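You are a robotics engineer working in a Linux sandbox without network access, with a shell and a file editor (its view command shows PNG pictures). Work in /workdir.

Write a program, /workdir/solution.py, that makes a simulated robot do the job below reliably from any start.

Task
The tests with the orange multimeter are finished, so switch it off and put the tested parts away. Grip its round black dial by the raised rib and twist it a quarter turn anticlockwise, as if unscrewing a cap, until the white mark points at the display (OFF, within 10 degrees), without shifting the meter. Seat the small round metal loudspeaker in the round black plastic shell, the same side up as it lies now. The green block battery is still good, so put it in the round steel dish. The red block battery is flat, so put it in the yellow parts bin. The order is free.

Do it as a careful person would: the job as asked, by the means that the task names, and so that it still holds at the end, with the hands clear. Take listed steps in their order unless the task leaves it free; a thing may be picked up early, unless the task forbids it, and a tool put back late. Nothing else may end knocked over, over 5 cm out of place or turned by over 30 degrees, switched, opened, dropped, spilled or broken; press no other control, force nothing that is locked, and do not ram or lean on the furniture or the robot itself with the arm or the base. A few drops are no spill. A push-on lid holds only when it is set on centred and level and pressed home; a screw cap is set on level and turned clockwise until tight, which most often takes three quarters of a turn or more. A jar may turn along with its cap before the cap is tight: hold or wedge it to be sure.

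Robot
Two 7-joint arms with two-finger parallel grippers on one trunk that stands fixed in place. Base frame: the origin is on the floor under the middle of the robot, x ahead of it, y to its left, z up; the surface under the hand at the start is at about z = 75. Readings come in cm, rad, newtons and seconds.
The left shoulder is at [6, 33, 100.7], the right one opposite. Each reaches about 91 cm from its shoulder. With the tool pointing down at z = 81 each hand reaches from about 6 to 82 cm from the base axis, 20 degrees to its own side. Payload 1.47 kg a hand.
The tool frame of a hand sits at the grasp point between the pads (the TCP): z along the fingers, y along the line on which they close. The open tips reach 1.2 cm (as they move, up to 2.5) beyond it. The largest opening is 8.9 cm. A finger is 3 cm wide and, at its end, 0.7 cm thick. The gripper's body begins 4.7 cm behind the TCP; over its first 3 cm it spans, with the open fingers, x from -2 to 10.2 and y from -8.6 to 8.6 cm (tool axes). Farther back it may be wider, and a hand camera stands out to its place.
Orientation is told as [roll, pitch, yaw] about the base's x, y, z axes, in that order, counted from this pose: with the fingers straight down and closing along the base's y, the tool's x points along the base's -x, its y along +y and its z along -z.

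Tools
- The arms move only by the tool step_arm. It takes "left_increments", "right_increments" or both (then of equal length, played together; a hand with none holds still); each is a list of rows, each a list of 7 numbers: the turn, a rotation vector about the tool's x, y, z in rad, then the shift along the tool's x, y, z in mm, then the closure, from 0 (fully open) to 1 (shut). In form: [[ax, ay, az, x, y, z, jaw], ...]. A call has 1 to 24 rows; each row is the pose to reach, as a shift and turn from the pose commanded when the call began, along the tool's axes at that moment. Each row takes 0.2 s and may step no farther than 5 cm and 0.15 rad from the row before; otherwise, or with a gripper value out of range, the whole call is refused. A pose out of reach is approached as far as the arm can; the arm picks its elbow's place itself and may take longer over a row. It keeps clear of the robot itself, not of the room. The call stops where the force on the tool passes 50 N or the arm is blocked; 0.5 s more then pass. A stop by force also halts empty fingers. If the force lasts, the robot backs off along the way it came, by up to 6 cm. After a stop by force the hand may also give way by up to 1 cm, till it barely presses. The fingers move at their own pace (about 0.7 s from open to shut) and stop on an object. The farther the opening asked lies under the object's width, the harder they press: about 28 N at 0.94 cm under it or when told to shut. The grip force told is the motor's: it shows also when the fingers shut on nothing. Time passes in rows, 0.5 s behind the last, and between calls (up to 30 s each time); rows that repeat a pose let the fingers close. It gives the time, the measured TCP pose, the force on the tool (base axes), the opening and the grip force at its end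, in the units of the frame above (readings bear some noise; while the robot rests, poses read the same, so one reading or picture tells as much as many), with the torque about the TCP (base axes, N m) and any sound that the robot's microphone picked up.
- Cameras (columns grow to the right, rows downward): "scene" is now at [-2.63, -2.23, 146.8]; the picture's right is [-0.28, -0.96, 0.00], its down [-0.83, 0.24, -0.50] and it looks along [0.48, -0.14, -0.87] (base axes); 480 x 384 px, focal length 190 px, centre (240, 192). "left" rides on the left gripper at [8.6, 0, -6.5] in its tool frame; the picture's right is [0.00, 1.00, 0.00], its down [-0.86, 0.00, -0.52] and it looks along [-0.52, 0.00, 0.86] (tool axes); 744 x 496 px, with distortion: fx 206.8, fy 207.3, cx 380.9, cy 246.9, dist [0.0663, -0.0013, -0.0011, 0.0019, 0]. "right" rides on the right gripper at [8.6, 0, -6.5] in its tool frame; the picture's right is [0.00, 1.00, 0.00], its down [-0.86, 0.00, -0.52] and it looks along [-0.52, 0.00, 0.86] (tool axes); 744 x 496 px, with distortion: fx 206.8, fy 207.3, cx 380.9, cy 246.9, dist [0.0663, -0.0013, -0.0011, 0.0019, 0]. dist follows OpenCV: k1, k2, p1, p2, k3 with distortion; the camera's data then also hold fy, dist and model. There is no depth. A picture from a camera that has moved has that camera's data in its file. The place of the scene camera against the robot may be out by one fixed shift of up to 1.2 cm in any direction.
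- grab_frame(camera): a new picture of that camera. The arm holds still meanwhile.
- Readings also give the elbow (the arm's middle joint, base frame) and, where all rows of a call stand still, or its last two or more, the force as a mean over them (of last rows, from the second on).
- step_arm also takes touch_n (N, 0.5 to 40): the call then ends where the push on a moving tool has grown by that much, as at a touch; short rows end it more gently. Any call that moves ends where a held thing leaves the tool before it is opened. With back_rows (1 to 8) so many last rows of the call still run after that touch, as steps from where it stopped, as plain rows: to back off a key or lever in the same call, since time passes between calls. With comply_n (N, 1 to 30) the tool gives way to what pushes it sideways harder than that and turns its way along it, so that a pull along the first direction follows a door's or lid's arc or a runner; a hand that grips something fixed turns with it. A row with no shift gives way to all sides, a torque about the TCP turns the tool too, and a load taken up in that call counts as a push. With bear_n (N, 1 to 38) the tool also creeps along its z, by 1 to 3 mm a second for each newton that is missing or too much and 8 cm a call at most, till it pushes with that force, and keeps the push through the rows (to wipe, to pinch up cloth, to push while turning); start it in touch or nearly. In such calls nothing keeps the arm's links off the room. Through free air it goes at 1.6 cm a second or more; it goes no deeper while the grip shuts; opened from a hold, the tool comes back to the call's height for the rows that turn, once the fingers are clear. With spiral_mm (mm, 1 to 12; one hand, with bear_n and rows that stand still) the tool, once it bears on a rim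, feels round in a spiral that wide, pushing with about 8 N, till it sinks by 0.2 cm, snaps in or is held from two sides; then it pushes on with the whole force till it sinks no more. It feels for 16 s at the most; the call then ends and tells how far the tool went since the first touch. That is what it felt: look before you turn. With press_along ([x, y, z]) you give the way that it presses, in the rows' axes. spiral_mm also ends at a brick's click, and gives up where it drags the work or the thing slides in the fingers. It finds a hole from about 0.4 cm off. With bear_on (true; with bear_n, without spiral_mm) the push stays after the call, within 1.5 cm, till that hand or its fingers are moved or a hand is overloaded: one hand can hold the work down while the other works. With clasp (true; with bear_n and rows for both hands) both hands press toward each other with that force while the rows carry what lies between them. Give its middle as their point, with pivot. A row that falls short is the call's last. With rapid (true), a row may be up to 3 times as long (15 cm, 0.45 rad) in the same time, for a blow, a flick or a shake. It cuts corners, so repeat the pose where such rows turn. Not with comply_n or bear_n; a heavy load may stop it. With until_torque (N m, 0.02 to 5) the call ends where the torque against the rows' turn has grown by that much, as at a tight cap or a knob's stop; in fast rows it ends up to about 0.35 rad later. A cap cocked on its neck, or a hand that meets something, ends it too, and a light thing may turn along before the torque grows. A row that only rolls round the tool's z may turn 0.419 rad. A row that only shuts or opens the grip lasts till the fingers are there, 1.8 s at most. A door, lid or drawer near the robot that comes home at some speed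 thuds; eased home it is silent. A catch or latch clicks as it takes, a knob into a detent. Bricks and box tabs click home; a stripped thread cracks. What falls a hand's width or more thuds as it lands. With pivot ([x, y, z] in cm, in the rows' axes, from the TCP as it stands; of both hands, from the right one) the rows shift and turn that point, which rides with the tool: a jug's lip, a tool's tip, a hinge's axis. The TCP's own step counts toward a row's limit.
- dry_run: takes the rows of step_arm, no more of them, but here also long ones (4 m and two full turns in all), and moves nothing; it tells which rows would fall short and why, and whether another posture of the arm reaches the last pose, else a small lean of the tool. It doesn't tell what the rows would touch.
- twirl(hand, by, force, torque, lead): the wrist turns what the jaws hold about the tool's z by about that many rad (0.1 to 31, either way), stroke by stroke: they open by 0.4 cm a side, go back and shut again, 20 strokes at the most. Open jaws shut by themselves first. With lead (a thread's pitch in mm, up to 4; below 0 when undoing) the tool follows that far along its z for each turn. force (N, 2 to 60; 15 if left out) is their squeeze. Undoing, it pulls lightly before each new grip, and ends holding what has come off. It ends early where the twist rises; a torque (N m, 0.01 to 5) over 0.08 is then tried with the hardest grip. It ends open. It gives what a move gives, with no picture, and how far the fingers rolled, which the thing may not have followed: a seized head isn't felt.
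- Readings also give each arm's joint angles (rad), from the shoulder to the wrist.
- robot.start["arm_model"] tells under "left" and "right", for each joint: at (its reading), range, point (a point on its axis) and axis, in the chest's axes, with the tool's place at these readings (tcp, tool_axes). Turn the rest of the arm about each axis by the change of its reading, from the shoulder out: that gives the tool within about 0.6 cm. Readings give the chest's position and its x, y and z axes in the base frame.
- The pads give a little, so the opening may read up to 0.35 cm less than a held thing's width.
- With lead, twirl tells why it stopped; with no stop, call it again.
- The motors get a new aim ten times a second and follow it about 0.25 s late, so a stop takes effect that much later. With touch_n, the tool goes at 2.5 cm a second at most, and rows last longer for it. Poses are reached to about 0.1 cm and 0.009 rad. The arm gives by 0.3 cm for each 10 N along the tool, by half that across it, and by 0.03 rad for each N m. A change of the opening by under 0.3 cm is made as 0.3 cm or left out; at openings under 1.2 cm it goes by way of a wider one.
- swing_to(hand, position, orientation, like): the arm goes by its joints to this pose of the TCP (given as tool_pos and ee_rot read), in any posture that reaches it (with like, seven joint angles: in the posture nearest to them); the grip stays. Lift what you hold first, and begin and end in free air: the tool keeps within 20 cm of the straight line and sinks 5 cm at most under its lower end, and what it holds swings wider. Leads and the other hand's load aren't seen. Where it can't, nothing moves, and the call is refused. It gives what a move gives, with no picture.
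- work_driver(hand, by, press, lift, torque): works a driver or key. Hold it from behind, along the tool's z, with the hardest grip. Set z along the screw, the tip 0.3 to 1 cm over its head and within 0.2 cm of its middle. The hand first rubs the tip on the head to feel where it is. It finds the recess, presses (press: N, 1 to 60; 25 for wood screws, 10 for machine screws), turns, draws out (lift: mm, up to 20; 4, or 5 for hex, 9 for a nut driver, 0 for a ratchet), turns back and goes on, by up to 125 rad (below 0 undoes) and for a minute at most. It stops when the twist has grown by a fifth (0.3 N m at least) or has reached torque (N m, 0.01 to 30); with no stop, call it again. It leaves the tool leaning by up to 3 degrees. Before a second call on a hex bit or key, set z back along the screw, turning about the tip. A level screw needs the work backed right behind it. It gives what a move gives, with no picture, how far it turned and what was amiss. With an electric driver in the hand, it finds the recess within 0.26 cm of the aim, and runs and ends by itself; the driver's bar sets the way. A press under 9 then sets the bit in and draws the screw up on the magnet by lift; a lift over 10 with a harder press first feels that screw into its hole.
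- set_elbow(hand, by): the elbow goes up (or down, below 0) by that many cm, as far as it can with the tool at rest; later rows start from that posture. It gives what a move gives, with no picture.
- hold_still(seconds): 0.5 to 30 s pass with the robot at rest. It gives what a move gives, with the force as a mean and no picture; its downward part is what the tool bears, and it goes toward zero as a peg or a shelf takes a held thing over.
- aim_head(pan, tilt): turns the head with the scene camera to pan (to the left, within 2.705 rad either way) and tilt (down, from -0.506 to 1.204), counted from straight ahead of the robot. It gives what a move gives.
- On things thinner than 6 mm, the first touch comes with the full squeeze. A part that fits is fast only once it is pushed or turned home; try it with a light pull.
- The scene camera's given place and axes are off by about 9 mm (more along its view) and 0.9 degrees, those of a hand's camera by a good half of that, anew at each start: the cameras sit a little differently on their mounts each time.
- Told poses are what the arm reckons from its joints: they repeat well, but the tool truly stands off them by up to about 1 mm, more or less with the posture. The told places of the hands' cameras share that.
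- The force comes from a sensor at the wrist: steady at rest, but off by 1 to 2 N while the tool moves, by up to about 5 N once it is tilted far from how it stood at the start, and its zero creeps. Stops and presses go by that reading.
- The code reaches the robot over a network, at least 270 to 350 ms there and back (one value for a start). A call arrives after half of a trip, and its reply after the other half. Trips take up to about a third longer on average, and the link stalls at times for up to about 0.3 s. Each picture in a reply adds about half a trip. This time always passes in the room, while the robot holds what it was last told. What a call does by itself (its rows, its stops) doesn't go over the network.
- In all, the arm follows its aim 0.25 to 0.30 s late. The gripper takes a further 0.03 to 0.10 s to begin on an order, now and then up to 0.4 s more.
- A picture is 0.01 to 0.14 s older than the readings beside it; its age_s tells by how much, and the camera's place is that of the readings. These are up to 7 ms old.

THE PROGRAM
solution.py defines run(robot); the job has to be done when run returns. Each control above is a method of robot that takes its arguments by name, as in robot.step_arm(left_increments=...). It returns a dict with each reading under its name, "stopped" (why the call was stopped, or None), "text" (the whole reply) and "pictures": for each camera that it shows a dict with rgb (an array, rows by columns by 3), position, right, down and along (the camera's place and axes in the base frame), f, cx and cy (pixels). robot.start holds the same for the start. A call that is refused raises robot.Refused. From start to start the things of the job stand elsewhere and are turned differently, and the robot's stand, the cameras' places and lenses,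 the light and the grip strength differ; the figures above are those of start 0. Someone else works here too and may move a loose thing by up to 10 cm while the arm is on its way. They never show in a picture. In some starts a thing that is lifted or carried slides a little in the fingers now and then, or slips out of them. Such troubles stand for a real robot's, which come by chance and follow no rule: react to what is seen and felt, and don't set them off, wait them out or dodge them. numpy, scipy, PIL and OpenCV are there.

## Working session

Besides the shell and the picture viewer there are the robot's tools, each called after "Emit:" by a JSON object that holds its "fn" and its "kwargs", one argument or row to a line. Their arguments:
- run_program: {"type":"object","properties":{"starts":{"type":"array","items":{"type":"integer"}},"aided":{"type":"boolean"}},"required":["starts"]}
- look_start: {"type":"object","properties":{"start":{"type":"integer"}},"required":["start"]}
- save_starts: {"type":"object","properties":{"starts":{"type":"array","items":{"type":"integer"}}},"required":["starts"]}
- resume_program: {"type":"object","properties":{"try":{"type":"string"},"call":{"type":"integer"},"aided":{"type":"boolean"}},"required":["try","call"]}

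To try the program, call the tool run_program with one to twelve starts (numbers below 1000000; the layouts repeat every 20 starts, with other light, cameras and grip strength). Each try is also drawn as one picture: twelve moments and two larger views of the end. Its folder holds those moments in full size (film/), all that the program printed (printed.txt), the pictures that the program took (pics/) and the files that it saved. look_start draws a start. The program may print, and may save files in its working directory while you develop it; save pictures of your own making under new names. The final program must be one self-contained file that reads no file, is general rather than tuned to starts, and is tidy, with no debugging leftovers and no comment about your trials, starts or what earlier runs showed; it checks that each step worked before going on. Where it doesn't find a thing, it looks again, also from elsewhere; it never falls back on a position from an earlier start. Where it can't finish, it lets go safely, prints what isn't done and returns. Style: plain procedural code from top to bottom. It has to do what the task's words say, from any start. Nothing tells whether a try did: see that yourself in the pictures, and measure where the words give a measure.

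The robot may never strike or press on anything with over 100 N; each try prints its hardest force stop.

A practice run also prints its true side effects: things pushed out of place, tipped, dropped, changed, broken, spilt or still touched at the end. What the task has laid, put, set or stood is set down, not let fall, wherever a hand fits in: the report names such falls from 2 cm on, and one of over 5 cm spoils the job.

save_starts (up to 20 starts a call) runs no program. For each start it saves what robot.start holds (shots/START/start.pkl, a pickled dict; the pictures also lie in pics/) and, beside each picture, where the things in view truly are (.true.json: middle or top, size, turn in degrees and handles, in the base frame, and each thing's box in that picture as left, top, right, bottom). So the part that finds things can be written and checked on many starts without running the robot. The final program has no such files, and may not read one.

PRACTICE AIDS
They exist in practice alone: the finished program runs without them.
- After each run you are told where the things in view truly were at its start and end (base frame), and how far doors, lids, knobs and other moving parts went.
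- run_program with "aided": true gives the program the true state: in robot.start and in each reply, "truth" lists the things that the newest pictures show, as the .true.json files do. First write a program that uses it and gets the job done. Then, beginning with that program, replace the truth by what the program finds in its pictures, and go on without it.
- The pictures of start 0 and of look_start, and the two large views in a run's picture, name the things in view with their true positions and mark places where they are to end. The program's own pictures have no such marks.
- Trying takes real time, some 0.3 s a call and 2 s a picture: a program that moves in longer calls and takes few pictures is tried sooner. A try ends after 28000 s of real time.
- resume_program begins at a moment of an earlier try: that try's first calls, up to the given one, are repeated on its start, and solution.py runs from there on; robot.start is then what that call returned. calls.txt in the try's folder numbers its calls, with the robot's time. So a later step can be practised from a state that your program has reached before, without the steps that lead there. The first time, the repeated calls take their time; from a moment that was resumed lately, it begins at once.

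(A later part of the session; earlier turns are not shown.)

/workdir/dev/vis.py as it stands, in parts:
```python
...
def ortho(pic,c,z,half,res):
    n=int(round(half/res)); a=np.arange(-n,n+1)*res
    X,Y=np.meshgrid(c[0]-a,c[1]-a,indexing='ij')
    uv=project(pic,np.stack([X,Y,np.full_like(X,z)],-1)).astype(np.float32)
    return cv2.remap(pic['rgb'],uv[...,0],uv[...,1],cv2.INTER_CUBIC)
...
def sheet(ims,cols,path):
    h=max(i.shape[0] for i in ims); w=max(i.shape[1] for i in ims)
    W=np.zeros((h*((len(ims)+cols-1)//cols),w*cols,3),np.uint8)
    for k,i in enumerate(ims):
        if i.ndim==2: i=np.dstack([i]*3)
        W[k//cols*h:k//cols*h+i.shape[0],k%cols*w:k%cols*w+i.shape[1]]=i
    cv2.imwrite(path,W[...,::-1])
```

View /workdir/dev/a.png

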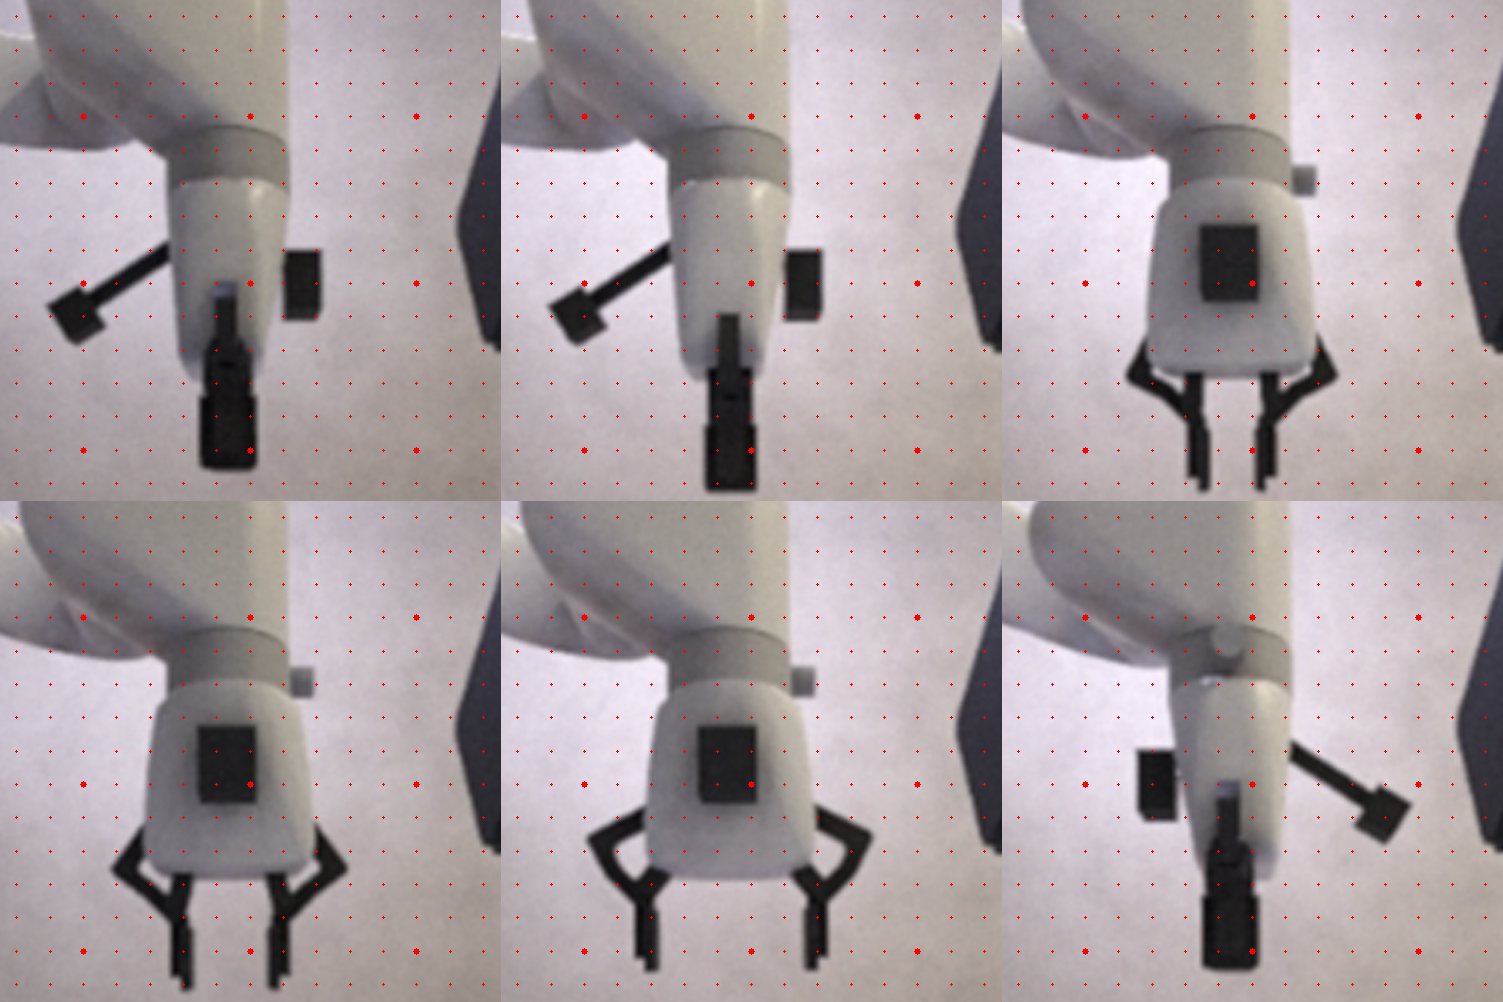

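```bash
cd /workdir; cat > dev/motion.py <<'E'
import numpy as np, cv2, pickle
from scipy.spatial.transform import Rotation
DOWN = np.diag([-1.0, 1.0, -1.0])
state = {"yaw": {"left": 0.0, "right": 0.0}, "jaw": {"left": 0.0, "right": 0.0}}
def axes(yaw, lean=(0, 0)):
    return (Rotation.from_rotvec([lean[0], lean[1], 0]) * Rotation.from_euler("z", yaw)).as_matrix() @ DOWN
def tool(hand):
    reply = state["reply"]
    return np.array(reply[hand + "_tool_pos"]), Rotation.from_euler("xyz", reply[hand + "_ee_rot"]).as_matrix() @ DOWN
def attitude(hand):
    R = tool(hand)[1]
    lean = np.cross([0, 0, -1], R[:, 2])
    lean = lean / np.sinc(np.arcsin(min(np.linalg.norm(lean), 1)) / np.pi)
    x = Rotation.from_rotvec(-lean).apply(R[:, 0])
    yaw = np.arctan2(-x[1], -x[0])
    last = state["yaw"][hand]
    return last + (yaw - last + np.pi) % (2 * np.pi) - np.pi, lean[:2]
def move(robot, hand, pos, yaw=None, lean=(0, 0), opening=None, step=4.0, turn=0.13, **options):
    if opening is not None:
        state["jaw"][hand] = float(np.clip(1 - opening / 8.89, 0, 1))
    for _ in range(8):
        p0, R0 = tool(hand)
        yaw0, lean0 = attitude(hand)
        yaw = yaw0 if yaw is None else yaw
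        count = int(max(1, np.ceil(np.linalg.norm(pos - p0) / step), np.ceil(np.hypot(yaw - yaw0, np.linalg.norm(lean - lean0)) / turn)))
        rows = []
        for s in np.arange(1, min(count, 22) + 1) / count:
            R = axes(yaw0 + s * (yaw - yaw0), lean0 + s * (lean - lean0))
            rows.append([*Rotation.from_matrix(R0.T @ R).as_rotvec().tolist(), *(10 * s * R0.T @ (pos - p0)).tolist(), state["jaw"][hand]])
        reply = state["reply"] = robot.step_arm(**{hand + "_increments": rows}, **options)
        state["yaw"][hand] = yaw0 + s * (yaw - yaw0) / 2
        state["yaw"][hand] = attitude(hand)[0]
        print('move',hand,np.round(pos,2),round(yaw,2),'err',np.round(tool(hand)[0]-pos,2),round(state['yaw'][hand]-yaw,3),(reply['stopped'] or '')[:70],'t',reply['t'],'F',reply[hand+'_force'],'T',reply[hand+'_torque'],'op',reply[hand+'_opening'],reply[hand+'_grasp_force'],'j7',reply[hand+'_joint angles'][6])
        if reply["stopped"] or count <= 22:
            return reply["stopped"]
LOG=[]
def snap(robot,cam,tag=''):
    r=robot.grab_frame(camera=cam)
    LOG.append(dict(tag=tag,cam=cam,pic=r['pictures'][cam],truth=r.get('truth'),tool=tool(cam) if cam!='scene' else None))
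    return r
E
python3 - <<'E'
import json
T={}
for s in range(20):
    th={}
    for c in ['scene','left','right']:
        for t in json.load(open(f'/workdir/shots/{s}/pics/000_{c}.true.json'))['things']: th[t['name']]=t
    b=th['scrap box']; d=th['screw dish']
    T[s]={'dial':th['multimeter dial']['centre'][:2]+[0],'speaker':th['spare loudspeaker']['centre'][:2]+[th['spare loudspeaker']['yaw']],'shell':th['round speaker shell']['centre'][:2]+[0],
     'green':th['green nine volt battery']['centre'][:2]+[th['green nine volt battery']['yaw']],'red':th['red nine volt battery']['centre'][:2]+[th['red nine volt battery']['yaw']],'dish':d['top'][:2]+[0],'bin':b['top'][:2]+[b['yaw']]}
json.dump(T,open('/workdir/dev/truth.json','w'))
E
cat dev/motion.py > solution.py; cat >> solution.py <<'E'
def run(robot):
    state['reply']=robot.start
    T={t['name']:t for t in robot.start['truth']}
    A=np.array
    for x,y,z,yaw in [(44,25,98,.6),(36,22,93,2.0),(36,25,98,3.4),(36,25,93,4.8)]:
        move(robot,'left',A([x,y,z],float),yaw); snap(robot,'left','survey')
    d=A(T['multimeter dial']['centre'])
    for yaw in [3.75,2.2]:
        move(robot,'left',d+[0,0,8]-5*axes(yaw)[:,0],yaw); snap(robot,'left','dial')
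    move(robot,'left',A([36,32,100.]),2.2)
    for x,y,z,yaw in [(44,-16,100,.5),(42,-34,100,1.6),(56,-30,100,3.1),(46,-14,100,4.7),(34,-26,94,3.6)]:
        move(robot,'right',A([x,y,z],float),yaw); snap(robot,'right','survey')
    for n,k,yaw in [('spare loudspeaker','speaker',4.2),('round speaker shell','shell',4.2),('green nine volt battery','green',4.7),('red nine volt battery','red',4.7)]:
        c=A(T[n]['centre']); c[2]=92
        move(robot,'right',c-5*axes(yaw)[:,0],yaw); snap(robot,'right',k)
    pickle.dump(LOG,open('log.pkl','wb'))
    print('done')
E
```

```text
(no output)
```

Emit:
{"fn": "run_program", "kwargs": {
  "starts": [0,1,2,3],
  "aided": true
}}

```text
start 0: the program ran to its end; ended at 49 s after 31 calls; force stops 0; side effects: none; picture: runs/004_start0/film.png
truly, at the start (base frame, cm): multimeter dial middle [34.5, 30.0, 78.4], turned to 90.0 degrees (shut 0.0, open 90.0); spare loudspeaker middle [59.4, -18.2, 75.9], turned -13.0 degrees; round speaker shell middle [51.0, -4.0, 75.8], turned -90.0 degrees; green nine volt battery middle [31.7, -38.8, 75.8], turned 57.0 degrees; screw dish top [34.0, -12.7, 76.4], turned 10.0 degrees; red nine volt battery middle [42.6, -27.1, 75.8], turned 30.0 degrees; scrap box top [48.0, -39.0, 75.4], turned -90.0 degrees; parts bin middle [48.0, -39.0, 81.2], turned -90.0 degrees; red probe middle [43.5, 4.5, 75.7], turned 8.0 degrees; black probe middle [45.0, 8.0, 75.7], turned 8.0 degrees; small motor middle [47.7, 14.6, 76.0], turned -122.0 degrees; cut mains lead middle [45.0, 15.2, 75.4]; charging plug middle [59.2, 9.0, 75.3], turned 10.0 degrees; red test lead middle [31.2, 9.4, 75.7]; black test lead middle [32.3, 14.3, 75.9]; glue gun cord middle [51.8,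 21.2, 75.7]
truly, at the end (base frame, cm): multimeter dial middle [34.5, 30.0, 78.4], turned to 90.0 degrees (shut 0.0, open 90.0); spare loudspeaker middle [59.4, -18.2, 75.9], turned -13.0 degrees; round speaker shell middle [51.0, -4.0, 75.8], turned -90.0 degrees; green nine volt battery middle [31.7, -38.8, 75.8], turned 57.0 degrees; screw dish top [34.0, -12.7, 76.4], turned 10.0 degrees; red nine volt battery middle [42.6, -27.1, 75.8], turned 30.0 degrees; parts bin middle [48.0, -39.0, 81.2], turned -90.0 degrees; meter hold button middle [39.6, 30.0, 78.3], slid to -0.0 (shut 0.0, open 0.2); black lead plug middle [30.0, 24.9, 79.0], turned -53.0 degrees; red lead plug middle [31.1, 23.5, 79.0], turned -53.0 degrees; multimeter middle [35.5, 30.7, 77.0], turned -53.0 degrees; power jack middle [38.1, 22.7, 75.4], turned -110.0 degrees; steel parts dish middle [34.0, -12.7, 77.1], turned 10.0 degrees; charging port board middle [42.7, 24.5, 75.2], turned -108.0 degrees; roll of clear tape middle [35.0, 19.2, 75.9], turned -90.0 degrees; speaker key middle [51.0, 48.4, 80.4], slid to -0.0 (shut 0.0, open 0.2)
truly, parts that move: multimeter dial turns from 0 (shut) to 90 (open) degrees: 90 at the start, 90 to 90 on the way, 90 at the end; meter hold button slides from 0 (shut) to 2 (open) mm: -0 at the start, -0 to -0 on the way, -0 at the end; speaker key slides from 0 (shut) to 2 (open) mm: -0 at the start, -0 to -0 on the way, -0 at the end
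move left [44. 25. 98.] 0.6 err [-0.06  0.09 -0.03] 0.002  t 2.1 F [0.2, 0.1, 0.1] T [-0.01, 0.02, 0.0] op 8.89 0.1 j7 -2.332
move left [36. 22. 93.] 2.0 err [-0.01 -0.04  0.09] 0.003  t 5.5 F [0.0, 0.2, 0.3] T [-0.03, 0.02, 0.01] op 8.89 0.0 j7 -0.904
move left [36. 25. 98.] 3.4 err [ 0.12 -0.01 -0.04] -0.004  t 9.0 F [0.2, 0.2, -0.1] T [-0.02, 0.04, 0.0] op 8.89 0.1 j7 0.271
move left [36. 25. 93.] 4.8 err [-0.09 -0.01 -0.05] 0.003  t 12.5 F [0.1, 0.4, 0.0] T [-0.06, 0.01, 0.0] op 8.89 0.0 j7 1.496
move left [30.4  27.14 86.4 ] 3.75 err [0.03 0.01 0.04] -0.006  t 15.6 F [0.0, -0.4, 0.2] T [0.05, 0.01, 0.0] op 8.89 0.1 j7 0.518
move left [31.56 34.04 86.4 ] 2.2 err [-0.04  0.07 -0.02] 0.001  t 19.2 F [-0.1, 0.0, -0.3] T [0.01, 0.0, -0.01] op 8.89 0.0 j7 -1.007
move left [ 36.  32. 100.] 2.2 err [ 0.03 -0.03  0.02] 0.002  t 21.3 F [0.2, 0.2, 0.0] T [-0.03, 0.04, 0.0] op 8.89 0.1 j7 -0.953
move right [ 44. -16. 100.] 0.5 err [-0.02  0.06  0.02] -0.006  t 23.7 F [0.2, -0.2, -0.1] T [0.02, 0.03, 0.0] op 8.89 0.1 j7 2.656
move right [ 42. -34. 100.] 1.6 err [ 0.14 -0.11 -0.06] 0.011  t 26.8 F [-0.1, 0.1, 0.2] T [-0.01, -0.01, 0.0] op 8.89 0.0 j7 1.262
move right [ 56. -30. 100.] 3.1 err [-0.03  0.11 -0.08] -0.002  t 30.6 F [-0.2, 0.3, -0.5] T [-0.04, -0.02, -0.01] op 8.89 0.1 j7 0.155
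move right [ 46. -14. 100.] 4.7 err [ 0.03 -0.11  0.09] 0.0  t 34.5 F [0.0, -0.1, -0.1] T [0.02, 0.0, -0.01] op 8.89 0.0 j7 -1.213
move right [ 34. -26.  94.] 3.6 err [-0.06  0.02 -0.02] 0.0  t 37.6 F [0.0, 0.2, 0.0] T [-0.03, 0.01, 0.0] op 8.89 0.0 j7 -0.606
move right [ 56.95 -22.56  92.  ] 4.2 err [ 0.14 -0.1  -0.08] -0.005  t 40.3 F [-0.1, 0.4, -0.4] T [-0.05, -0.02, 0.0] op 8.89 0.0 j7 -0.674
move right [48.55 -8.36 92.  ] 4.2 err [-0.06  0.08  0.1 ] -0.003  t 42.5 F [-0.1, -0.1, -0.3] T [0.01, -0.02, 0.0] op 8.89 0.1 j7 -0.387
move right [ 31.64 -43.8   92.  ] 4.7 err [ 0.11 -0.08 -0.07] 0.005  t 45.9 F [-0.1, 0.3, -0.3] T [-0.03, 0.0, 0.01] op 8.89 0.0 j7 -2.073
move right [ 42.54 -32.1   92.  ] 4.7 err [ 0.01 -0.2   0.02] -0.004  t 48.7 F [0.2, 0.2, 0.1] T [-0.02, 0.02, -0.01] op 8.89 0.0 j7 -1.677
done

start 1: the program ran to its end; ended at 52 s after 31 calls; force stops 0; side effects: none; picture: runs/004_start1/film.png
truly, at the start (base frame, cm): multimeter dial middle [34.5, 25.0, 78.4], turned to 90.0 degrees (shut 0.0, open 90.0); spare loudspeaker middle [58.8, -29.0, 75.9], turned -27.0 degrees; round speaker shell middle [51.0, -9.0, 75.8], turned -90.0 degrees; green nine volt battery middle [34.4, -25.5, 75.8], turned 103.0 degrees; screw dish top [38.4, -13.2, 76.4], turned -93.0 degrees; red nine volt battery middle [29.4, -29.5, 75.8], turned -98.0 degrees; scrap box top [42.1, -45.2, 75.4], turned -79.0 degrees; red probe middle [43.5, -0.5, 75.7], turned 8.0 degrees; black probe middle [45.0, 3.0, 75.7], turned 8.0 degrees; steel parts dish middle [38.4, -13.2, 77.1], turned -93.0 degrees; small motor middle [47.7, 9.6, 76.0], turned -122.0 degrees; parts bin middle [42.1, -45.2, 81.2], turned -79.0 degrees; cut mains lead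 middle [45.0, 10.2, 75.4]; charging plug middle [59.2, 4.0, 75.3], turned 10.0 degrees; red test lead middle [31.2, 4.4, 75.7]; phone charger middle [67.0, -5.4, 77.1], turned -70.0 degrees
truly, at the end (base frame, cm): multimeter dial middle [34.5, 25.0, 78.4], turned to 90.0 degrees (shut 0.0, open 90.0); spare loudspeaker middle [58.8, -29.0, 75.9], turned -27.0 degrees; round speaker shell middle [51.0, -9.0, 75.8], turned -90.0 degrees; green nine volt battery middle [34.4, -25.5, 75.8], turned 103.0 degrees; screw dish top [38.4, -13.2, 76.4], turned -93.0 degrees; red nine volt battery middle [29.4, -29.5, 75.8], turned -98.0 degrees; parts bin middle [42.1, -45.2, 81.2], turned -79.0 degrees; meter hold button middle [39.6, 25.0, 78.3], slid to -0.0 (shut 0.0, open 0.2); multimeter middle [35.5, 25.7, 77.0], turned -53.0 degrees; black lead plug middle [30.0, 19.9, 79.0], turned -53.0 degrees; red lead plug middle [31.1, 18.5, 79.0], turned -53.0 degrees; speaker key middle [51.0, 43.4, 80.4], slid to -0.0 (shut 0.0, open 0.2); steel parts dish middle [38.4, -13.2, 77.1], turned -93.0 degrees; hash key middle [50.9, 46.0, 80.5], slid to -0.0 (shut 0.0, open 0.2); power jack middle [38.1, 17.7, 75.4], turned -110.0 degrees; charging port board middle [42.7, 19.5, 75.2], turned -108.0 degrees
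truly, parts that move: multimeter dial turns from 0 (shut) to 90 (open) degrees: 90 at the start, 90 to 90 on the way, 90 at the end; meter hold button slides from 0 (shut) to 2 (open) mm: -0 at the start, -0 to -0 on the way, -0 at the end; glue gun trigger slides from 0 (shut) to 11 (open) mm: -0 at the start, -0 to -0 on the way, -0 at the end; speaker key slides from 0 (shut) to 2 (open) mm: -0 at the start, -0 to -0 on the way, -0 at the end; hash key slides from 0 (shut) to 2 (open) mm: -0 at the start, -0 to -0 on the way, -0 at the end; redial key slides from 0 (shut) to 2 (open) mm: -0 at the start, -0 to -0 on the way, -0 at the end; small spray bottle trigger turns from 0 (shut) to 20 (open) degrees: -0 at the start, -0 to -0 on the way, -0 at the end
move left [44. 25. 98.] 0.6 err [-0.03  0.04  0.01] -0.0  t 2.3 F [0.0, -0.1, -0.3] T [0.01, 0.0, 0.0] op 8.88 0.1 j7 -2.302
move left [36. 22. 93.] 2.0 err [-0.03  0.06 -0.03] 0.006  t 6.0 F [0.2, 0.0, -0.4] T [0.0, 0.02, 0.01] op 8.88 0.0 j7 -0.853
move left [36. 25. 98.] 3.4 err [ 0.01 -0.01  0.08] -0.004  t 9.8 F [-0.1, 0.1, -0.3] T [-0.01, -0.01, 0.0] op 8.88 0.1 j7 0.337
move left [36. 25. 93.] 4.8 err [ 0.1  -0.03 -0.03] 0.003  t 13.4 F [0.0, 0.2, -0.3] T [-0.04, 0.0, 0.0] op 8.88 0.1 j7 1.592
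move left [30.4  22.14 86.4 ] 3.75 err [-0.06 -0.01 -0.05] -0.005  t 16.6 F [0.2, 0.0, -0.2] T [-0.01, 0.03, 0.0] op 8.88 0.1 j7 0.735
move left [31.56 29.04 86.4 ] 2.2 err [ 0.05  0.08 -0.01] -0.004  t 20.4 F [-0.1, -0.1, -0.1] T [0.01, -0.02, 0.0] op 8.88 0.1 j7 -0.81
move left [ 36.  32. 100.] 2.2 err [-0.06  0.03  0.08] -0.001  t 22.7 F [-0.1, 0.0, 0.0] T [-0.01, -0.03, 0.0] op 8.88 0.0 j7 -0.888
move right [ 44. -16. 100.] 0.5 err [-0.02  0.05  0.05] 0.004  t 25.1 F [-0.3, -0.5, 0.1] T [0.06, -0.04, -0.01] op 8.88 0.1 j7 2.56
move right [ 42. -34. 100.] 1.6 err [-0.04 -0.07 -0.14] -0.005  t 28.4 F [0.0, -0.3, 0.2] T [0.03, 0.0, -0.01] op 8.88 0.1 j7 1.227
move right [ 56. -30. 100.] 3.1 err [0.01 0.03 0.  ] 0.003  t 32.2 F [0.2, -0.7, -0.4] T [0.09, 0.03, 0.0] op 8.88 0.0 j7 0.157
move right [ 46. -14. 100.] 4.7 err [-0.04 -0.01 -0.08] 0.0  t 36.3 F [0.2, -0.1, 0.0] T [0.01, 0.03, 0.0] op 8.88 0.0 j7 -1.222
move right [ 34. -26.  94.] 3.6 err [-0.06  0.04  0.01] -0.003  t 39.5 F [0.2, 0.0, 0.0] T [0.0, 0.03, 0.0] op 8.88 0.1 j7 -0.654
move right [ 56.35 -33.36  92.  ] 4.2 err [0.02 0.12 0.04] 0.001  t 42.9 F [0.2, -0.3, -0.1] T [0.05, 0.03, -0.01] op 8.88 0.1 j7 -0.932
move right [ 48.55 -13.36  92.  ] 4.2 err [ 0.07 -0.12 -0.11] -0.001  t 46.3 F [0.1, -0.2, 0.0] T [0.03, 0.03, 0.0] op 8.88 0.1 j7 -0.564
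move right [ 34.34 -30.5   92.  ] 4.7 err [-0.05 -0.03 -0.05] 0.004  t 49.1 F [0.4, -0.2, -0.3] T [0.03, 0.07, 0.0] op 8.88 0.1 j7 -1.758
move right [ 29.34 -34.5   92.  ] 4.7 err [0.02 0.04 0.05] -0.005  t 50.9 F [0.6, -0.2, -0.3] T [0.03, 0.09, 0.0] op 8.88 0.1 j7 -1.861
done

start 2: the program ran to its end; ended at 53 s after 31 calls; force stops 0; side effects: none; picture: runs/004_start2/film.png
truly, at the start (base frame, cm): multimeter dial middle [29.5, 20.0, 78.4], turned to 90.0 degrees (shut 0.0, open 90.0); spare loudspeaker middle [55.0, -32.2, 75.9], turned -102.0 degrees; round speaker shell middle [46.0, -14.0, 75.8], turned -90.0 degrees; green nine volt battery middle [36.5, -37.3, 75.8], turned -144.0 degrees; screw dish top [33.4, -23.7, 76.4], turned -95.0 degrees; red nine volt battery middle [46.8, -25.8, 75.8], turned -93.0 degrees; scrap box top [43.0, -49.0, 75.4], turned -90.0 degrees; black probe middle [40.0, -2.0, 75.7], turned 8.0 degrees; red probe middle [38.5, -5.5, 75.7], turned 8.0 degrees; small motor middle [42.7, 4.6, 76.0], turned -122.0 degrees; charging plug middle [54.2, -1.0, 75.3], turned 10.0 degrees; cut mains lead middle [40.0, 5.2, 75.4]; phone charger middle [62.0, -10.4, 77.1], turned -70.0 degrees; glue gun cord middle [46.8, 11.2, 75.7]; charging cable middle [57.4, -17.0, 75.2]; red test lead middle [26.2, -0.6, 75.7]
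truly, at the end (base frame, cm): multimeter dial middle [29.5, 20.0, 78.4], turned to 90.0 degrees (shut 0.0, open 90.0); spare loudspeaker middle [55.0, -32.2, 75.9], turned -102.0 degrees; round speaker shell middle [46.0, -14.0, 75.8], turned -90.0 degrees; green nine volt battery middle [36.5, -37.3, 75.8], turned -144.0 degrees; screw dish top [33.4, -23.7, 76.4], turned -95.0 degrees; red nine volt battery middle [46.8, -25.8, 75.8], turned -93.0 degrees; steel parts dish middle [33.4, -23.7, 77.1], turned -95.0 degrees; parts bin middle [43.0, -49.0, 81.2], turned -90.0 degrees; speaker key middle [46.0, 38.5, 80.4], slid to -0.0 (shut 0.0, open 0.2); hash key middle [45.9, 41.0, 80.5], slid to -0.0 (shut 0.0, open 0.2); charging cable middle [57.4, -17.0, 75.2]; redial key middle [47.6, 38.4, 80.0], slid to -0.0 (shut 0.0, open 0.2); zero key middle [46.0, 43.2, 80.5], slid to -0.0 (shut 0.0, open 0.2); meter hold button middle [34.6, 20.0, 78.3], slid to -0.0 (shut 0.0, open 0.2); nine key middle [47.7, 40.9, 80.0], slid to -0.0 (shut 0.0, open 0.2); toothbrush middle [62.5, -43.0, 75.8], turned -82.0 degrees
truly, parts that move: multimeter dial turns from 0 (shut) to 90 (open) degrees: 90 at the start, 90 to 90 on the way, 90 at the end; meter hold button slides from 0 (shut) to 2 (open) mm: -0 at the start, -0 to -0 on the way, -0 at the end; glue gun trigger slides from 0 (shut) to 11 (open) mm: -0 at the start, -0 to -0 on the way, -0 at the end; pause key slides from 0 (shut) to 2 (open) mm: -0 at the start, -0 to -0 on the way, -0 at the end; flash key slides from 0 (shut) to 2 (open) mm: -0 at the start, -0 to -0 on the way, -0 at the end; store key slides from 0 (shut) to 2 (open) mm: -0 at the start, -0 to -0 on the way, -0 at the end; memory three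 key slides from 0 (shut) to 2 (open) mm: -0 at the start, -0 to -0 on the way, -0 at the end; speaker key slides from 0 (shut) to 2 (open) mm: -0 at the start, -0 to -0 on the way, -0 at the end
move left [44. 25. 98.] 0.6 err [-0.09  0.06  0.06] -0.0  t 2.4 F [-0.2, 0.1, 0.0] T [0.0, -0.04, -0.01] op 8.88 0.1 j7 -2.293
move left [36. 22. 93.] 2.0 err [ 0.06 -0.01 -0.07] 0.004  t 6.0 F [-0.3, 0.3, 0.0] T [-0.04, -0.06, 0.0] op 8.88 0.0 j7 -0.846
move left [36. 25. 98.] 3.4 err [-0.03 -0.06 -0.01] -0.003  t 9.7 F [0.2, 0.3, -0.3] T [-0.04, 0.03, 0.0] op 8.88 0.0 j7 0.351
move left [36. 25. 93.] 4.8 err [0.08 0.02 0.08] 0.006  t 13.3 F [-0.1, 0.0, -0.1] T [-0.01, -0.02, 0.01] op 8.88 0.0 j7 1.609
move left [25.4  17.14 86.4 ] 3.75 err [-0.09  0.05 -0.05] -0.01  t 16.5 F [0.0, 0.1, -0.2] T [-0.02, -0.01, 0.01] op 8.88 0.1 j7 0.925
move left [26.56 24.04 86.4 ] 2.2 err [-0.02 -0.01 -0.09] 0.004  t 20.3 F [0.1, 0.1, -0.1] T [-0.01, 0.01, 0.0] op 8.88 0.0 j7 -0.593
move left [ 36.  32. 100.] 2.2 err [-0.01  0.02  0.15] 0.004  t 22.9 F [-0.2, 0.1, -0.1] T [-0.01, -0.04, 0.0] op 8.88 0.1 j7 -0.831
move right [ 44. -16. 100.] 0.5 err [ 0.03 -0.11  0.  ] 0.001  t 26.2 F [-0.2, -0.1, 0.0] T [0.01, 0.0, 0.0] op 8.88 0.0 j7 2.67
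move right [ 42. -34. 100.] 1.6 err [ 0.    0.12 -0.03] -0.005  t 30.2 F [-0.3, -0.3, -0.2] T [0.04, -0.03, 0.0] op 8.88 0.0 j7 1.299
move right [ 56. -30. 100.] 3.1 err [0.   0.09 0.  ] 0.008  t 34.1 F [-0.2, -0.1, 0.1] T [0.02, -0.02, 0.0] op 8.88 0.0 j7 0.141
move right [ 46. -14. 100.] 4.7 err [ 0.02  0.   -0.01] 0.0  t 38.1 F [-0.1, -0.3, 0.0] T [0.05, -0.01, 0.0] op 8.88 0.0 j7 -1.204
move right [ 34. -26.  94.] 3.6 err [-0.07  0.02  0.09] -0.008  t 41.3 F [0.2, -0.2, -0.1] T [0.03, 0.04, 0.0] op 8.88 0.1 j7 -0.581
move right [ 52.55 -36.56  92.  ] 4.2 err [ 0.1   0.11 -0.05] 0.006  t 44.0 F [0.1, 0.3, 0.5] T [-0.04, 0.02, 0.01] op 8.88 0.0 j7 -1.11
move right [ 43.55 -18.36  92.  ] 4.2 err [-0.06  0.04 -0.1 ] -0.001  t 46.7 F [-0.1, -0.5, 0.2] T [0.07, 0.0, 0.0] op 8.88 0.1 j7 -0.838
move right [ 36.44 -42.3   92.  ] 4.7 err [-0.03 -0.09  0.02] -0.003  t 49.6 F [-0.4, -0.2, -0.2] T [0.0, -0.04, 0.0] op 8.88 0.2 j7 -1.946
move right [ 46.74 -30.8   92.  ] 4.7 err [-0.02  0.02 -0.09] 0.001  t 52.6 F [0.1, -0.2, 0.2] T [0.03, 0.01, 0.01] op 8.88 0.1 j7 -1.567
done

start 3: the program ran to its end; ended at 54 s after 31 calls; force stops 0; side effects: none; picture: runs/004_start3/film.png
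truly, at the start (base frame, cm): multimeter dial middle [34.5, 25.0, 78.4], turned to 90.0 degrees (shut 0.0, open 90.0); spare loudspeaker middle [53.9, -39.4, 75.9], turned -48.0 degrees; round speaker shell middle [50.7, -10.8, 75.8], turned -170.0 degrees; green nine volt battery middle [58.7, -29.0, 75.8], turned 169.0 degrees; screw dish top [36.1, -15.6, 76.4], turned -167.0 degrees; red nine volt battery middle [31.0, -27.9, 75.8], turned -174.0 degrees; scrap box top [34.5, -43.1, 75.4], turned 178.0 degrees; red probe middle [43.5, -0.5, 75.7], turned 8.0 degrees; black probe middle [45.0, 3.0, 75.7], turned 8.0 degrees; parts bin middle [34.5, -43.1, 81.2], turned 178.0 degrees; small motor middle [47.7, 9.6, 76.0], turned -122.0 degrees; cut mains lead middle [45.0, 10.2, 75.4]; charging plug middle [59.2, 4.0, 75.3], turned 10.0 degrees; steel parts dish middle [36.1, -15.6, 77.1], turned -167.0 degrees; red test lead middle [31.2, 4.4, 75.7]; black test lead middle [32.3, 9.3, 75.9]
truly, at the end (base frame, cm): multimeter dial middle [34.5, 25.0, 78.4], turned to 90.0 degrees (shut 0.0, open 90.0); spare loudspeaker middle [53.9, -39.4, 75.9], turned -48.0 degrees; round speaker shell middle [50.7, -10.8, 75.8], turned -170.0 degrees; green nine volt battery middle [58.7, -29.0, 75.8], turned 169.0 degrees; screw dish top [36.1, -15.6, 76.4], turned -167.0 degrees; red nine volt battery middle [31.0, -27.9, 75.8], turned -174.0 degrees; scrap box top [34.5, -43.1, 75.4], turned 178.0 degrees; parts bin middle [34.5, -43.1, 81.2], turned 178.0 degrees; meter hold button middle [39.6, 25.0, 78.3], slid to -0.0 (shut 0.0, open 0.2); steel parts dish middle [36.1, -15.6, 77.1], turned -167.0 degrees; multimeter middle [35.5, 25.7, 77.0], turned -53.0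 degrees; black lead plug middle [30.0, 19.9, 79.0], turned -53.0 degrees; red lead plug middle [31.1, 18.5, 79.0], turned -53.0 degrees; speaker key middle [51.0, 43.4, 80.4], slid to -0.0 (shut 0.0, open 0.2); hash key middle [50.9, 46.0, 80.5], slid to -0.0 (shut 0.0, open 0.2); power jack middle [38.1, 17.7, 75.4], turned -110.0 degrees
truly, parts that move: multimeter dial turns from 0 (shut) to 90 (open) degrees: 90 at the start, 90 to 90 on the way, 90 at the end; meter hold button slides from 0 (shut) to 2 (open) mm: -0 at the start, -0 to -0 on the way, -0 at the end; glue gun trigger slides from 0 (shut) to 11 (open) mm: -0 at the start, -0 to -0 on the way, -0 at the end; speaker key slides from 0 (shut) to 2 (open) mm: -0 at the start, -0 to -0 on the way, -0 at the end; hash key slides from 0 (shut) to 2 (open) mm: -0 at the start, -0 to -0 on the way, -0 at the end; redial key slides from 0 (shut) to 2 (open) mm: -0 at the start, -0 to -0 on the way, -0 at the end
move left [44. 25. 98.] 0.6 err [-0.07  0.11 -0.03] -0.0  t 2.2 F [0.3, 0.2, -0.1] T [-0.01, 0.03, 0.0] op 8.88 0.1 j7 -2.347
move left [36. 22. 93.] 2.0 err [ 0.07 -0.08  0.05] -0.002  t 5.9 F [0.2, 0.0, -0.1] T [-0.01, 0.03, 0.0] op 8.88 0.0 j7 -0.927
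move left [36. 25. 98.] 3.4 err [ 0.    0.02 -0.04] 0.002  t 9.5 F [-0.1, -0.1, -0.2] T [0.02, -0.01, 0.0] op 8.88 0.1 j7 0.25
move left [36. 25. 93.] 4.8 err [-0.01 -0.02  0.03] 0.0  t 13.2 F [0.0, 0.0, -0.1] T [0.0, 0.0, 0.0] op 8.88 0.0 j7 1.449
move left [30.4  22.14 86.4 ] 3.75 err [-0.04  0.03 -0.05] 0.001  t 16.3 F [0.0, -0.1, 0.0] T [0.03, 0.0, 0.0] op 8.88 0.0 j7 0.607
move left [31.56 29.04 86.4 ] 2.2 err [ 0.01  0.01 -0.01] -0.002  t 20.1 F [-0.1, 0.0, -0.2] T [-0.01, -0.01, 0.0] op 8.88 0.0 j7 -0.927
move left [ 36.  32. 100.] 2.2 err [ 0.08 -0.04  0.02] 0.001  t 22.4 F [0.2, 0.0, -0.3] T [0.0, 0.02, 0.0] op 8.88 0.1 j7 -0.979
move right [ 44. -16. 100.] 0.5 err [-0.03  0.03  0.05] -0.004  t 25.3 F [-0.1, -0.2, -0.3] T [0.04, -0.01, 0.0] op 8.88 0.1 j7 2.555
move right [ 42. -34. 100.] 1.6 err [ 0.05 -0.04 -0.07] 0.004  t 28.7 F [-0.2, 0.0, -0.3] T [0.02, -0.02, 0.0] op 8.88 0.1 j7 1.227
move right [ 56. -30. 100.] 3.1 err [0.07 0.05 0.04] 0.001  t 32.6 F [-0.3, -0.2, -0.1] T [0.05, -0.04, -0.01] op 8.88 0.0 j7 0.164
move right [ 46. -14. 100.] 4.7 err [-0.01 -0.01  0.06] 0.0  t 36.8 F [-0.1, -0.4, 0.1] T [0.07, -0.01, 0.01] op 8.88 0.2 j7 -1.23
move right [ 34. -26.  94.] 3.6 err [ 0.    0.01 -0.01] -0.001  t 40.2 F [-0.2, 0.0, 0.0] T [0.01, -0.01, 0.01] op 8.88 0.1 j7 -0.661
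move right [ 51.45 -43.76  92.  ] 4.2 err [0.01 0.07 0.11] -0.006  t 43.8 F [0.0, 0.1, -0.1] T [-0.01, 0.0, 0.0] op 8.88 0.1 j7 -1.262
move right [ 48.25 -15.16  92.  ] 4.2 err [-0.16 -0.15 -0.15] 0.006  t 47.9 F [-0.2, 0.1, -0.3] T [-0.01, -0.03, 0.01] op 8.88 0.0 j7 -0.653
move right [ 58.64 -34.    92.  ] 4.7 err [ 0.02 -0.01  0.16] 0.004  t 50.5 F [0.2, 0.3, -0.1] T [-0.03, 0.03, -0.01] op 8.88 0.0 j7 -1.415
move right [ 30.94 -32.9   92.  ] 4.7 err [-0.07  0.13  0.  ] -0.007  t 53.3 F [-0.3, 0.0, -0.1] T [0.01, -0.02, 0.0] op 8.88 0.1 j7 -1.923
done
```

```bash
cd /workdir/dev; python3 - <<'E'
from vis import *
ims=[]
for s in [2]:
    L=pickle.load(open(f'../runs/004_start{s}/log.pkl','rb'))
    for d in L:
        if d['tag']=='survey' and d['cam']=='right': ims.append(ortho(d['pic'],[47,-27],75,32,0.13))
    ims.append(np.median(np.array(ims),0).astype(np.uint8))
sheet(ims,3,'a.png')
E
```

```text
(no output)
```

View /workdir/dev/a.png

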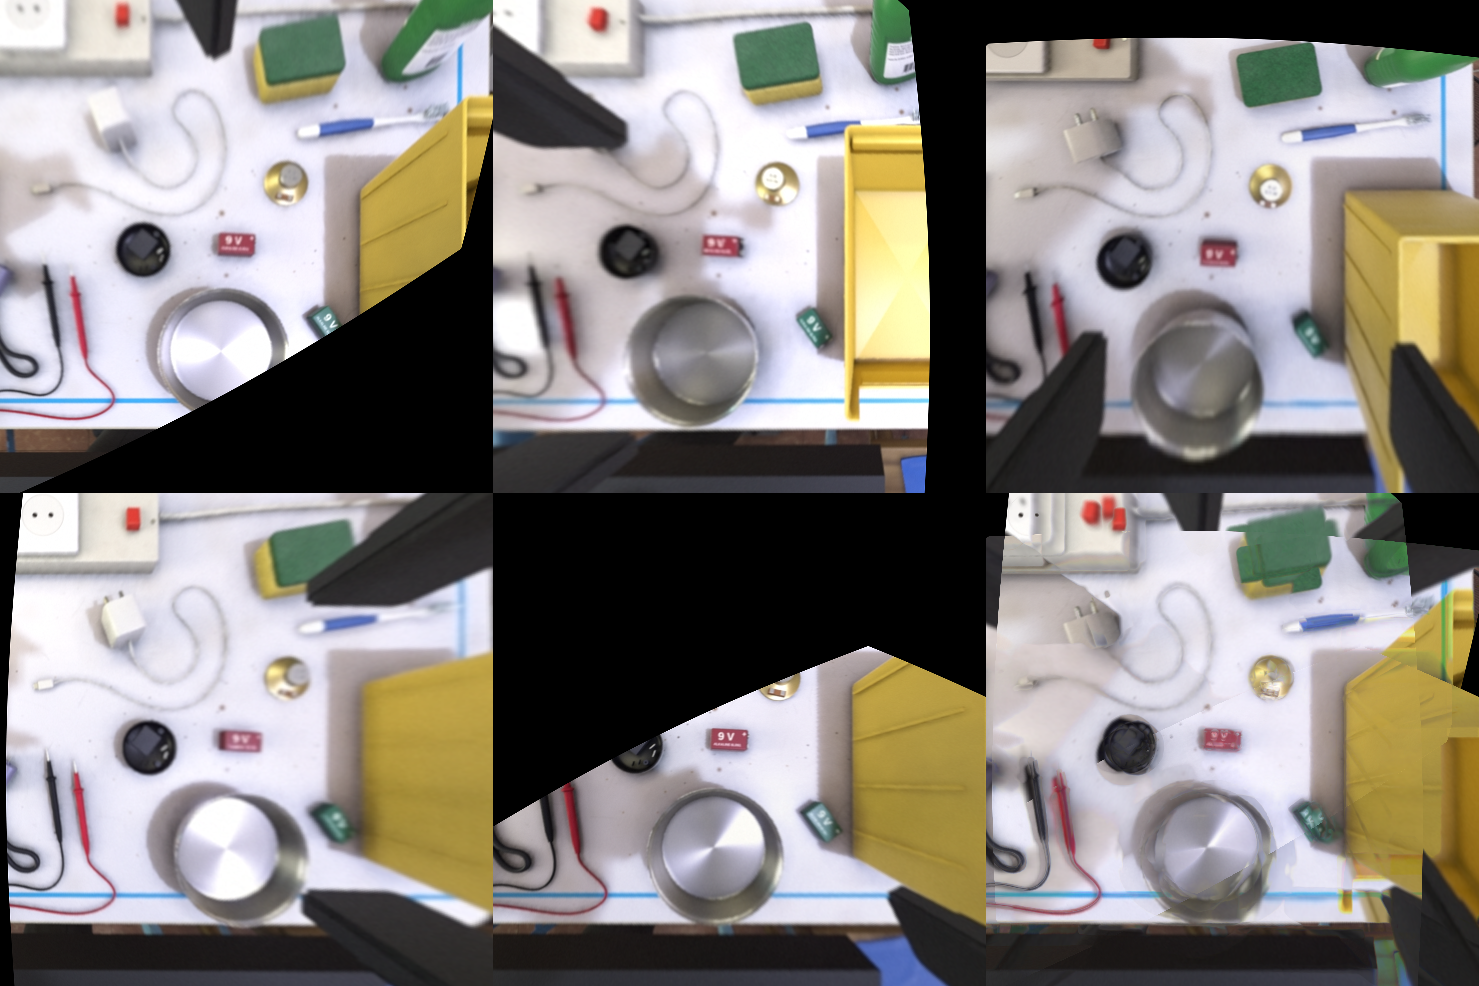

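```bash
cd /workdir/dev; cat > cam.py <<'E'
import itertools
import cv2
import numpy as np
from scipy import ndimage, optimize
from scipy.spatial.transform import Rotation

TABLE = 75.0

def mounted(view, mount):
    """Place and axes (columns: right, down, along) of a view's camera, corrected by its mounting error."""
    return view["told_at"] + view["told_axes"] @ mount[:3], view["told_axes"] @ Rotation.from_rotvec(mount[3:]).as_matrix()

def project(view, points):
    x, y, z = np.moveaxis((points - view["at"]) @ view["axes"], -1, 0)
    z = np.maximum(z, 1e-3)
    x, y = x / z, y / z
    k1, k2, p1, p2, k3 = view["dist"]
    r2 = np.minimum(x * x + y * y, 9.0)
    gain = 1 + r2 * (k1 + r2 * (k2 + r2 * k3))
    u = x * gain + 2 * p1 * x * y + p2 * (r2 + 2 * x * x)
    v = y * gain + 2 * p2 * x * y + p1 * (r2 + 2 * y * y)
    return np.stack([view["cx"] + view["f"] * u, view["cy"] + view["fy"] * v], -1)

def sample(view, points, image):
    pixels = np.clip(project(view, points), -9, 9999).astype(np.float32)
    return cv2.remap(image, pixels, None, cv2.INTER_LINEAR)

def plane(centre, z, half, cell):
    steps = np.arange(-round(half / cell), round(half / cell) + 1) * cell
    x, y = np.meshgrid(centre[0] + steps, centre[1] + steps, indexing="ij")
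    return np.stack([x, y, np.full_like(x, z)], -1)

def peak_offset(a, b, c):
    return 0.5 * (a - c) / min(a - 2 * b + c, -1e-9)

def match_views(views, centre, reach):
    cell, patch = 0.1, 9
    search = round(reach / cell) + patch
    grid = plane(centre, TABLE, 35, cell)
    tops = [cv2.GaussianBlur(sample(v, grid, v["log"]), (0, 0), 1.0) for v in views]
    seen = []
    for v in views:
        ok = (sample(v, grid, v["clear"]) > 0.99) & (np.linalg.norm(grid - v["at"], axis=-1) < 1.55 * (v["at"][2] - TABLE))
        seen.append(ndimage.minimum_filter(ok, 2 * patch + 5, mode="constant"))
    matches = []
    for a, b in itertools.combinations(range(len(views)), 2):
        both = np.zeros(grid.shape[:2], np.uint8)
        both[search:-search, search:-search] = (seen[a] & seen[b])[search:-search, search:-search]
        corners = cv2.goodFeaturesToTrack(tops[a], 250, 0.001, 7, mask=both, blockSize=7)
        for j, i in [] if corners is None else corners.reshape(-1, 2).astype(int):
            score = cv2.matchTemplate(tops[b][i - search:i + search + 1, j - search:j + search + 1],
                                      tops[a][i - patch:i + patch + 1, j - patch:j + patch + 1], cv2.TM_CCOEFF_NORMED)
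            m, n = np.unravel_index(score.argmax(), score.shape)
            if score[m, n] < 0.85 or not (0 < m < len(score) - 1 and 0 < n < len(score) - 1):
                continue
            best = score[m, n]
            shift = [m + peak_offset(*score[m - 1:m + 2, n]), n + peak_offset(*score[m, n - 1:n + 2])]
            score[max(m - 3, 0):m + 4, max(n - 3, 0):n + 4] = 0
            if 1 - score.max() < 1.8 * (1 - best):
                continue
            there = grid[i, j] + cell * np.append(np.array(shift) - (search - patch), 0)
            matches.append([a, b, *((grid[i, j] - views[a]["at"]) @ views[a]["axes"]), *((there - views[b]["at"]) @ views[b]["axes"])])
    return np.array(matches).reshape(-1, 8)

def crossings(views, matches, mount):
    at, axes = map(np.array, zip(*[mounted(v, mount) for v in views]))
    a, b = matches[:, :2].astype(int).T
    ray_a, ray_b = np.einsum("nij,nj->ni", axes[a], matches[:, 2:5]), np.einsum("nij,nj->ni", axes[b], matches[:, 5:])
    normal = np.cross(ray_a, ray_b)
    size = np.linalg.norm(normal, axis=1)
    base = at[b] - at[a]
    depth = np.sum(np.cross(base, ray_b) * normal, 1) / size ** 2
    return np.sum(base * normal, 1) / size, at[a, 2] + depth * ray_a[:, 2] - TABLE

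def calibrate(views, centre):
    mount = np.zeros(6)
    spread = np.array([0.5] * 3 + [0.01] * 3)
    for reach, scale in (3.0, 0.3), (2.0, 0.1):
        matches = match_views(views, centre, reach)
        for s in scale, 0.05:
            mount = optimize.least_squares(lambda m: np.append(crossings(views, matches, m)[0] / s, m / spread / 2), mount, loss="cauchy", x_scale=spread).x
        miss, height = crossings(views, matches, mount)
        good = np.abs(miss) < 0.1
        levels = np.arange(-1.3, 1.3, 0.01)
        votes = np.exp(-0.5 * ((height[good, None] - levels) / 0.08) ** 2).sum(0)
        level = levels[votes.argmax()]
        mount[:3] -= level * views[0]["told_axes"][2]
        for v in views:
            v["at"], v["axes"] = mounted(v, mount)
    return mount, good.sum(), len(good), np.median(abs(miss)), height[good] - level
E
cat > load.py <<'E'
import pickle, json, numpy as np, cv2
T=json.load(open('/workdir/dev/truth.json'))
def mk(pic):
    v=dict(pic); v['told_at']=v['at']=np.array(pic['position'],float); v['told_axes']=v['axes']=np.stack([pic['right'],pic['down'],pic['along']],1)
    v['log']=np.log(pic['rgb'].astype(np.float32).mean(-1)+30)
    c=np.ones(pic['rgb'].shape[:2],np.float32); c[272:]=0; v['clear']=c
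    return v
def load(run,s):
    L=pickle.load(open(f'/workdir/runs/{run}_start{s}/log.pkl','rb'))
    out=[]
    for d in L:
        v=mk(d['pic']); v['tag']=d['tag']; v['cam']=d['cam']; out.append(v)
    return out
E
cat > t1.py <<'E'
from cam import *; from load import *; import time, vis
ims=[]
for s in range(4):
    V=load('004',s)
    for cam,c in [('left',[38,22]),('right',[47,-20])]:
        t=time.time()
        m,g,n,med,h=calibrate([v for v in V if v['cam']==cam and v['tag']=='survey'],c)
        print(s,cam,m.round(3),g,n,round(med,3),round(time.time()-t,1),np.histogram(h,np.arange(-.55,1,.1))[0])
        for v in V:
            if v['cam']==cam: v['at'],v['axes']=mounted(v,m)
    for v in V:
        if v['tag'] in('dial','speaker','shell'):
            z,r={'dial':(78.1,2.5),'speaker':(75.2,2.83),'shell':(76.6,3.35)}[v['tag']]
            im=sample(v,plane(T[str(s)][v['tag']],z,3.8,.025),v['rgb']); im=(255*(im/255)**.7).astype(np.uint8)
            cv2.circle(im,(152,152),int(round(r/.025)),(0,255,0),1); ims.append(im)
vis.sheet(ims,4,'a.png')
E
python3 t1.py
```

```text
0 left [ 0.782  0.755 -1.323  0.006  0.008 -0.004] 541 623 0.021 0.8 [ 0  0  0  0  0  0  0  0  1  0  0  1  0  4 10]
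0 right [-0.353  0.228 -0.071  0.004  0.002 -0.   ] 134 189 0.04 0.9 [ 1  1  0  3 16 33 14  2  0  9  7  2  2  5  1]
1 left [ 0.474 -0.243  0.356 -0.01  -0.007 -0.008] 560 628 0.023 0.7 [ 0  1  3  4 41 84 39 31 29 23 13  4 10  2  6]
1 right [ 0.022 -0.139  0.205  0.001 -0.002  0.002] 149 221 0.053 0.8 [ 0  1  1  4 13 31 11  5  7  6  6  6  2  1  4]
2 left [-0.259  0.301 -0.086 -0.001  0.002 -0.005] 205 253 0.031 0.6 [20 14 15  8 13 19 14  6  8  4 11  9  5  9  7]
2 right [ 0.017  0.218 -0.011  0.009  0.002 -0.001] 274 393 0.047 0.8 [ 1  0  4  4 27 56 22 33  8  6  2  3  7  2  7]
3 left [-0.398 -0.349  0.255  0.004  0.001  0.003] 563 636 0.019 0.6 [ 0  0  2  7 31 96 46 37 29 16  6  3  4  4  4]
3 right [-0.145 -0.053 -0.813 -0.001  0.009 -0.   ] 239 305 0.042 0.8 [ 0  0  4 16 69 44 15  9  5  9  8  4  4  2  2]
```

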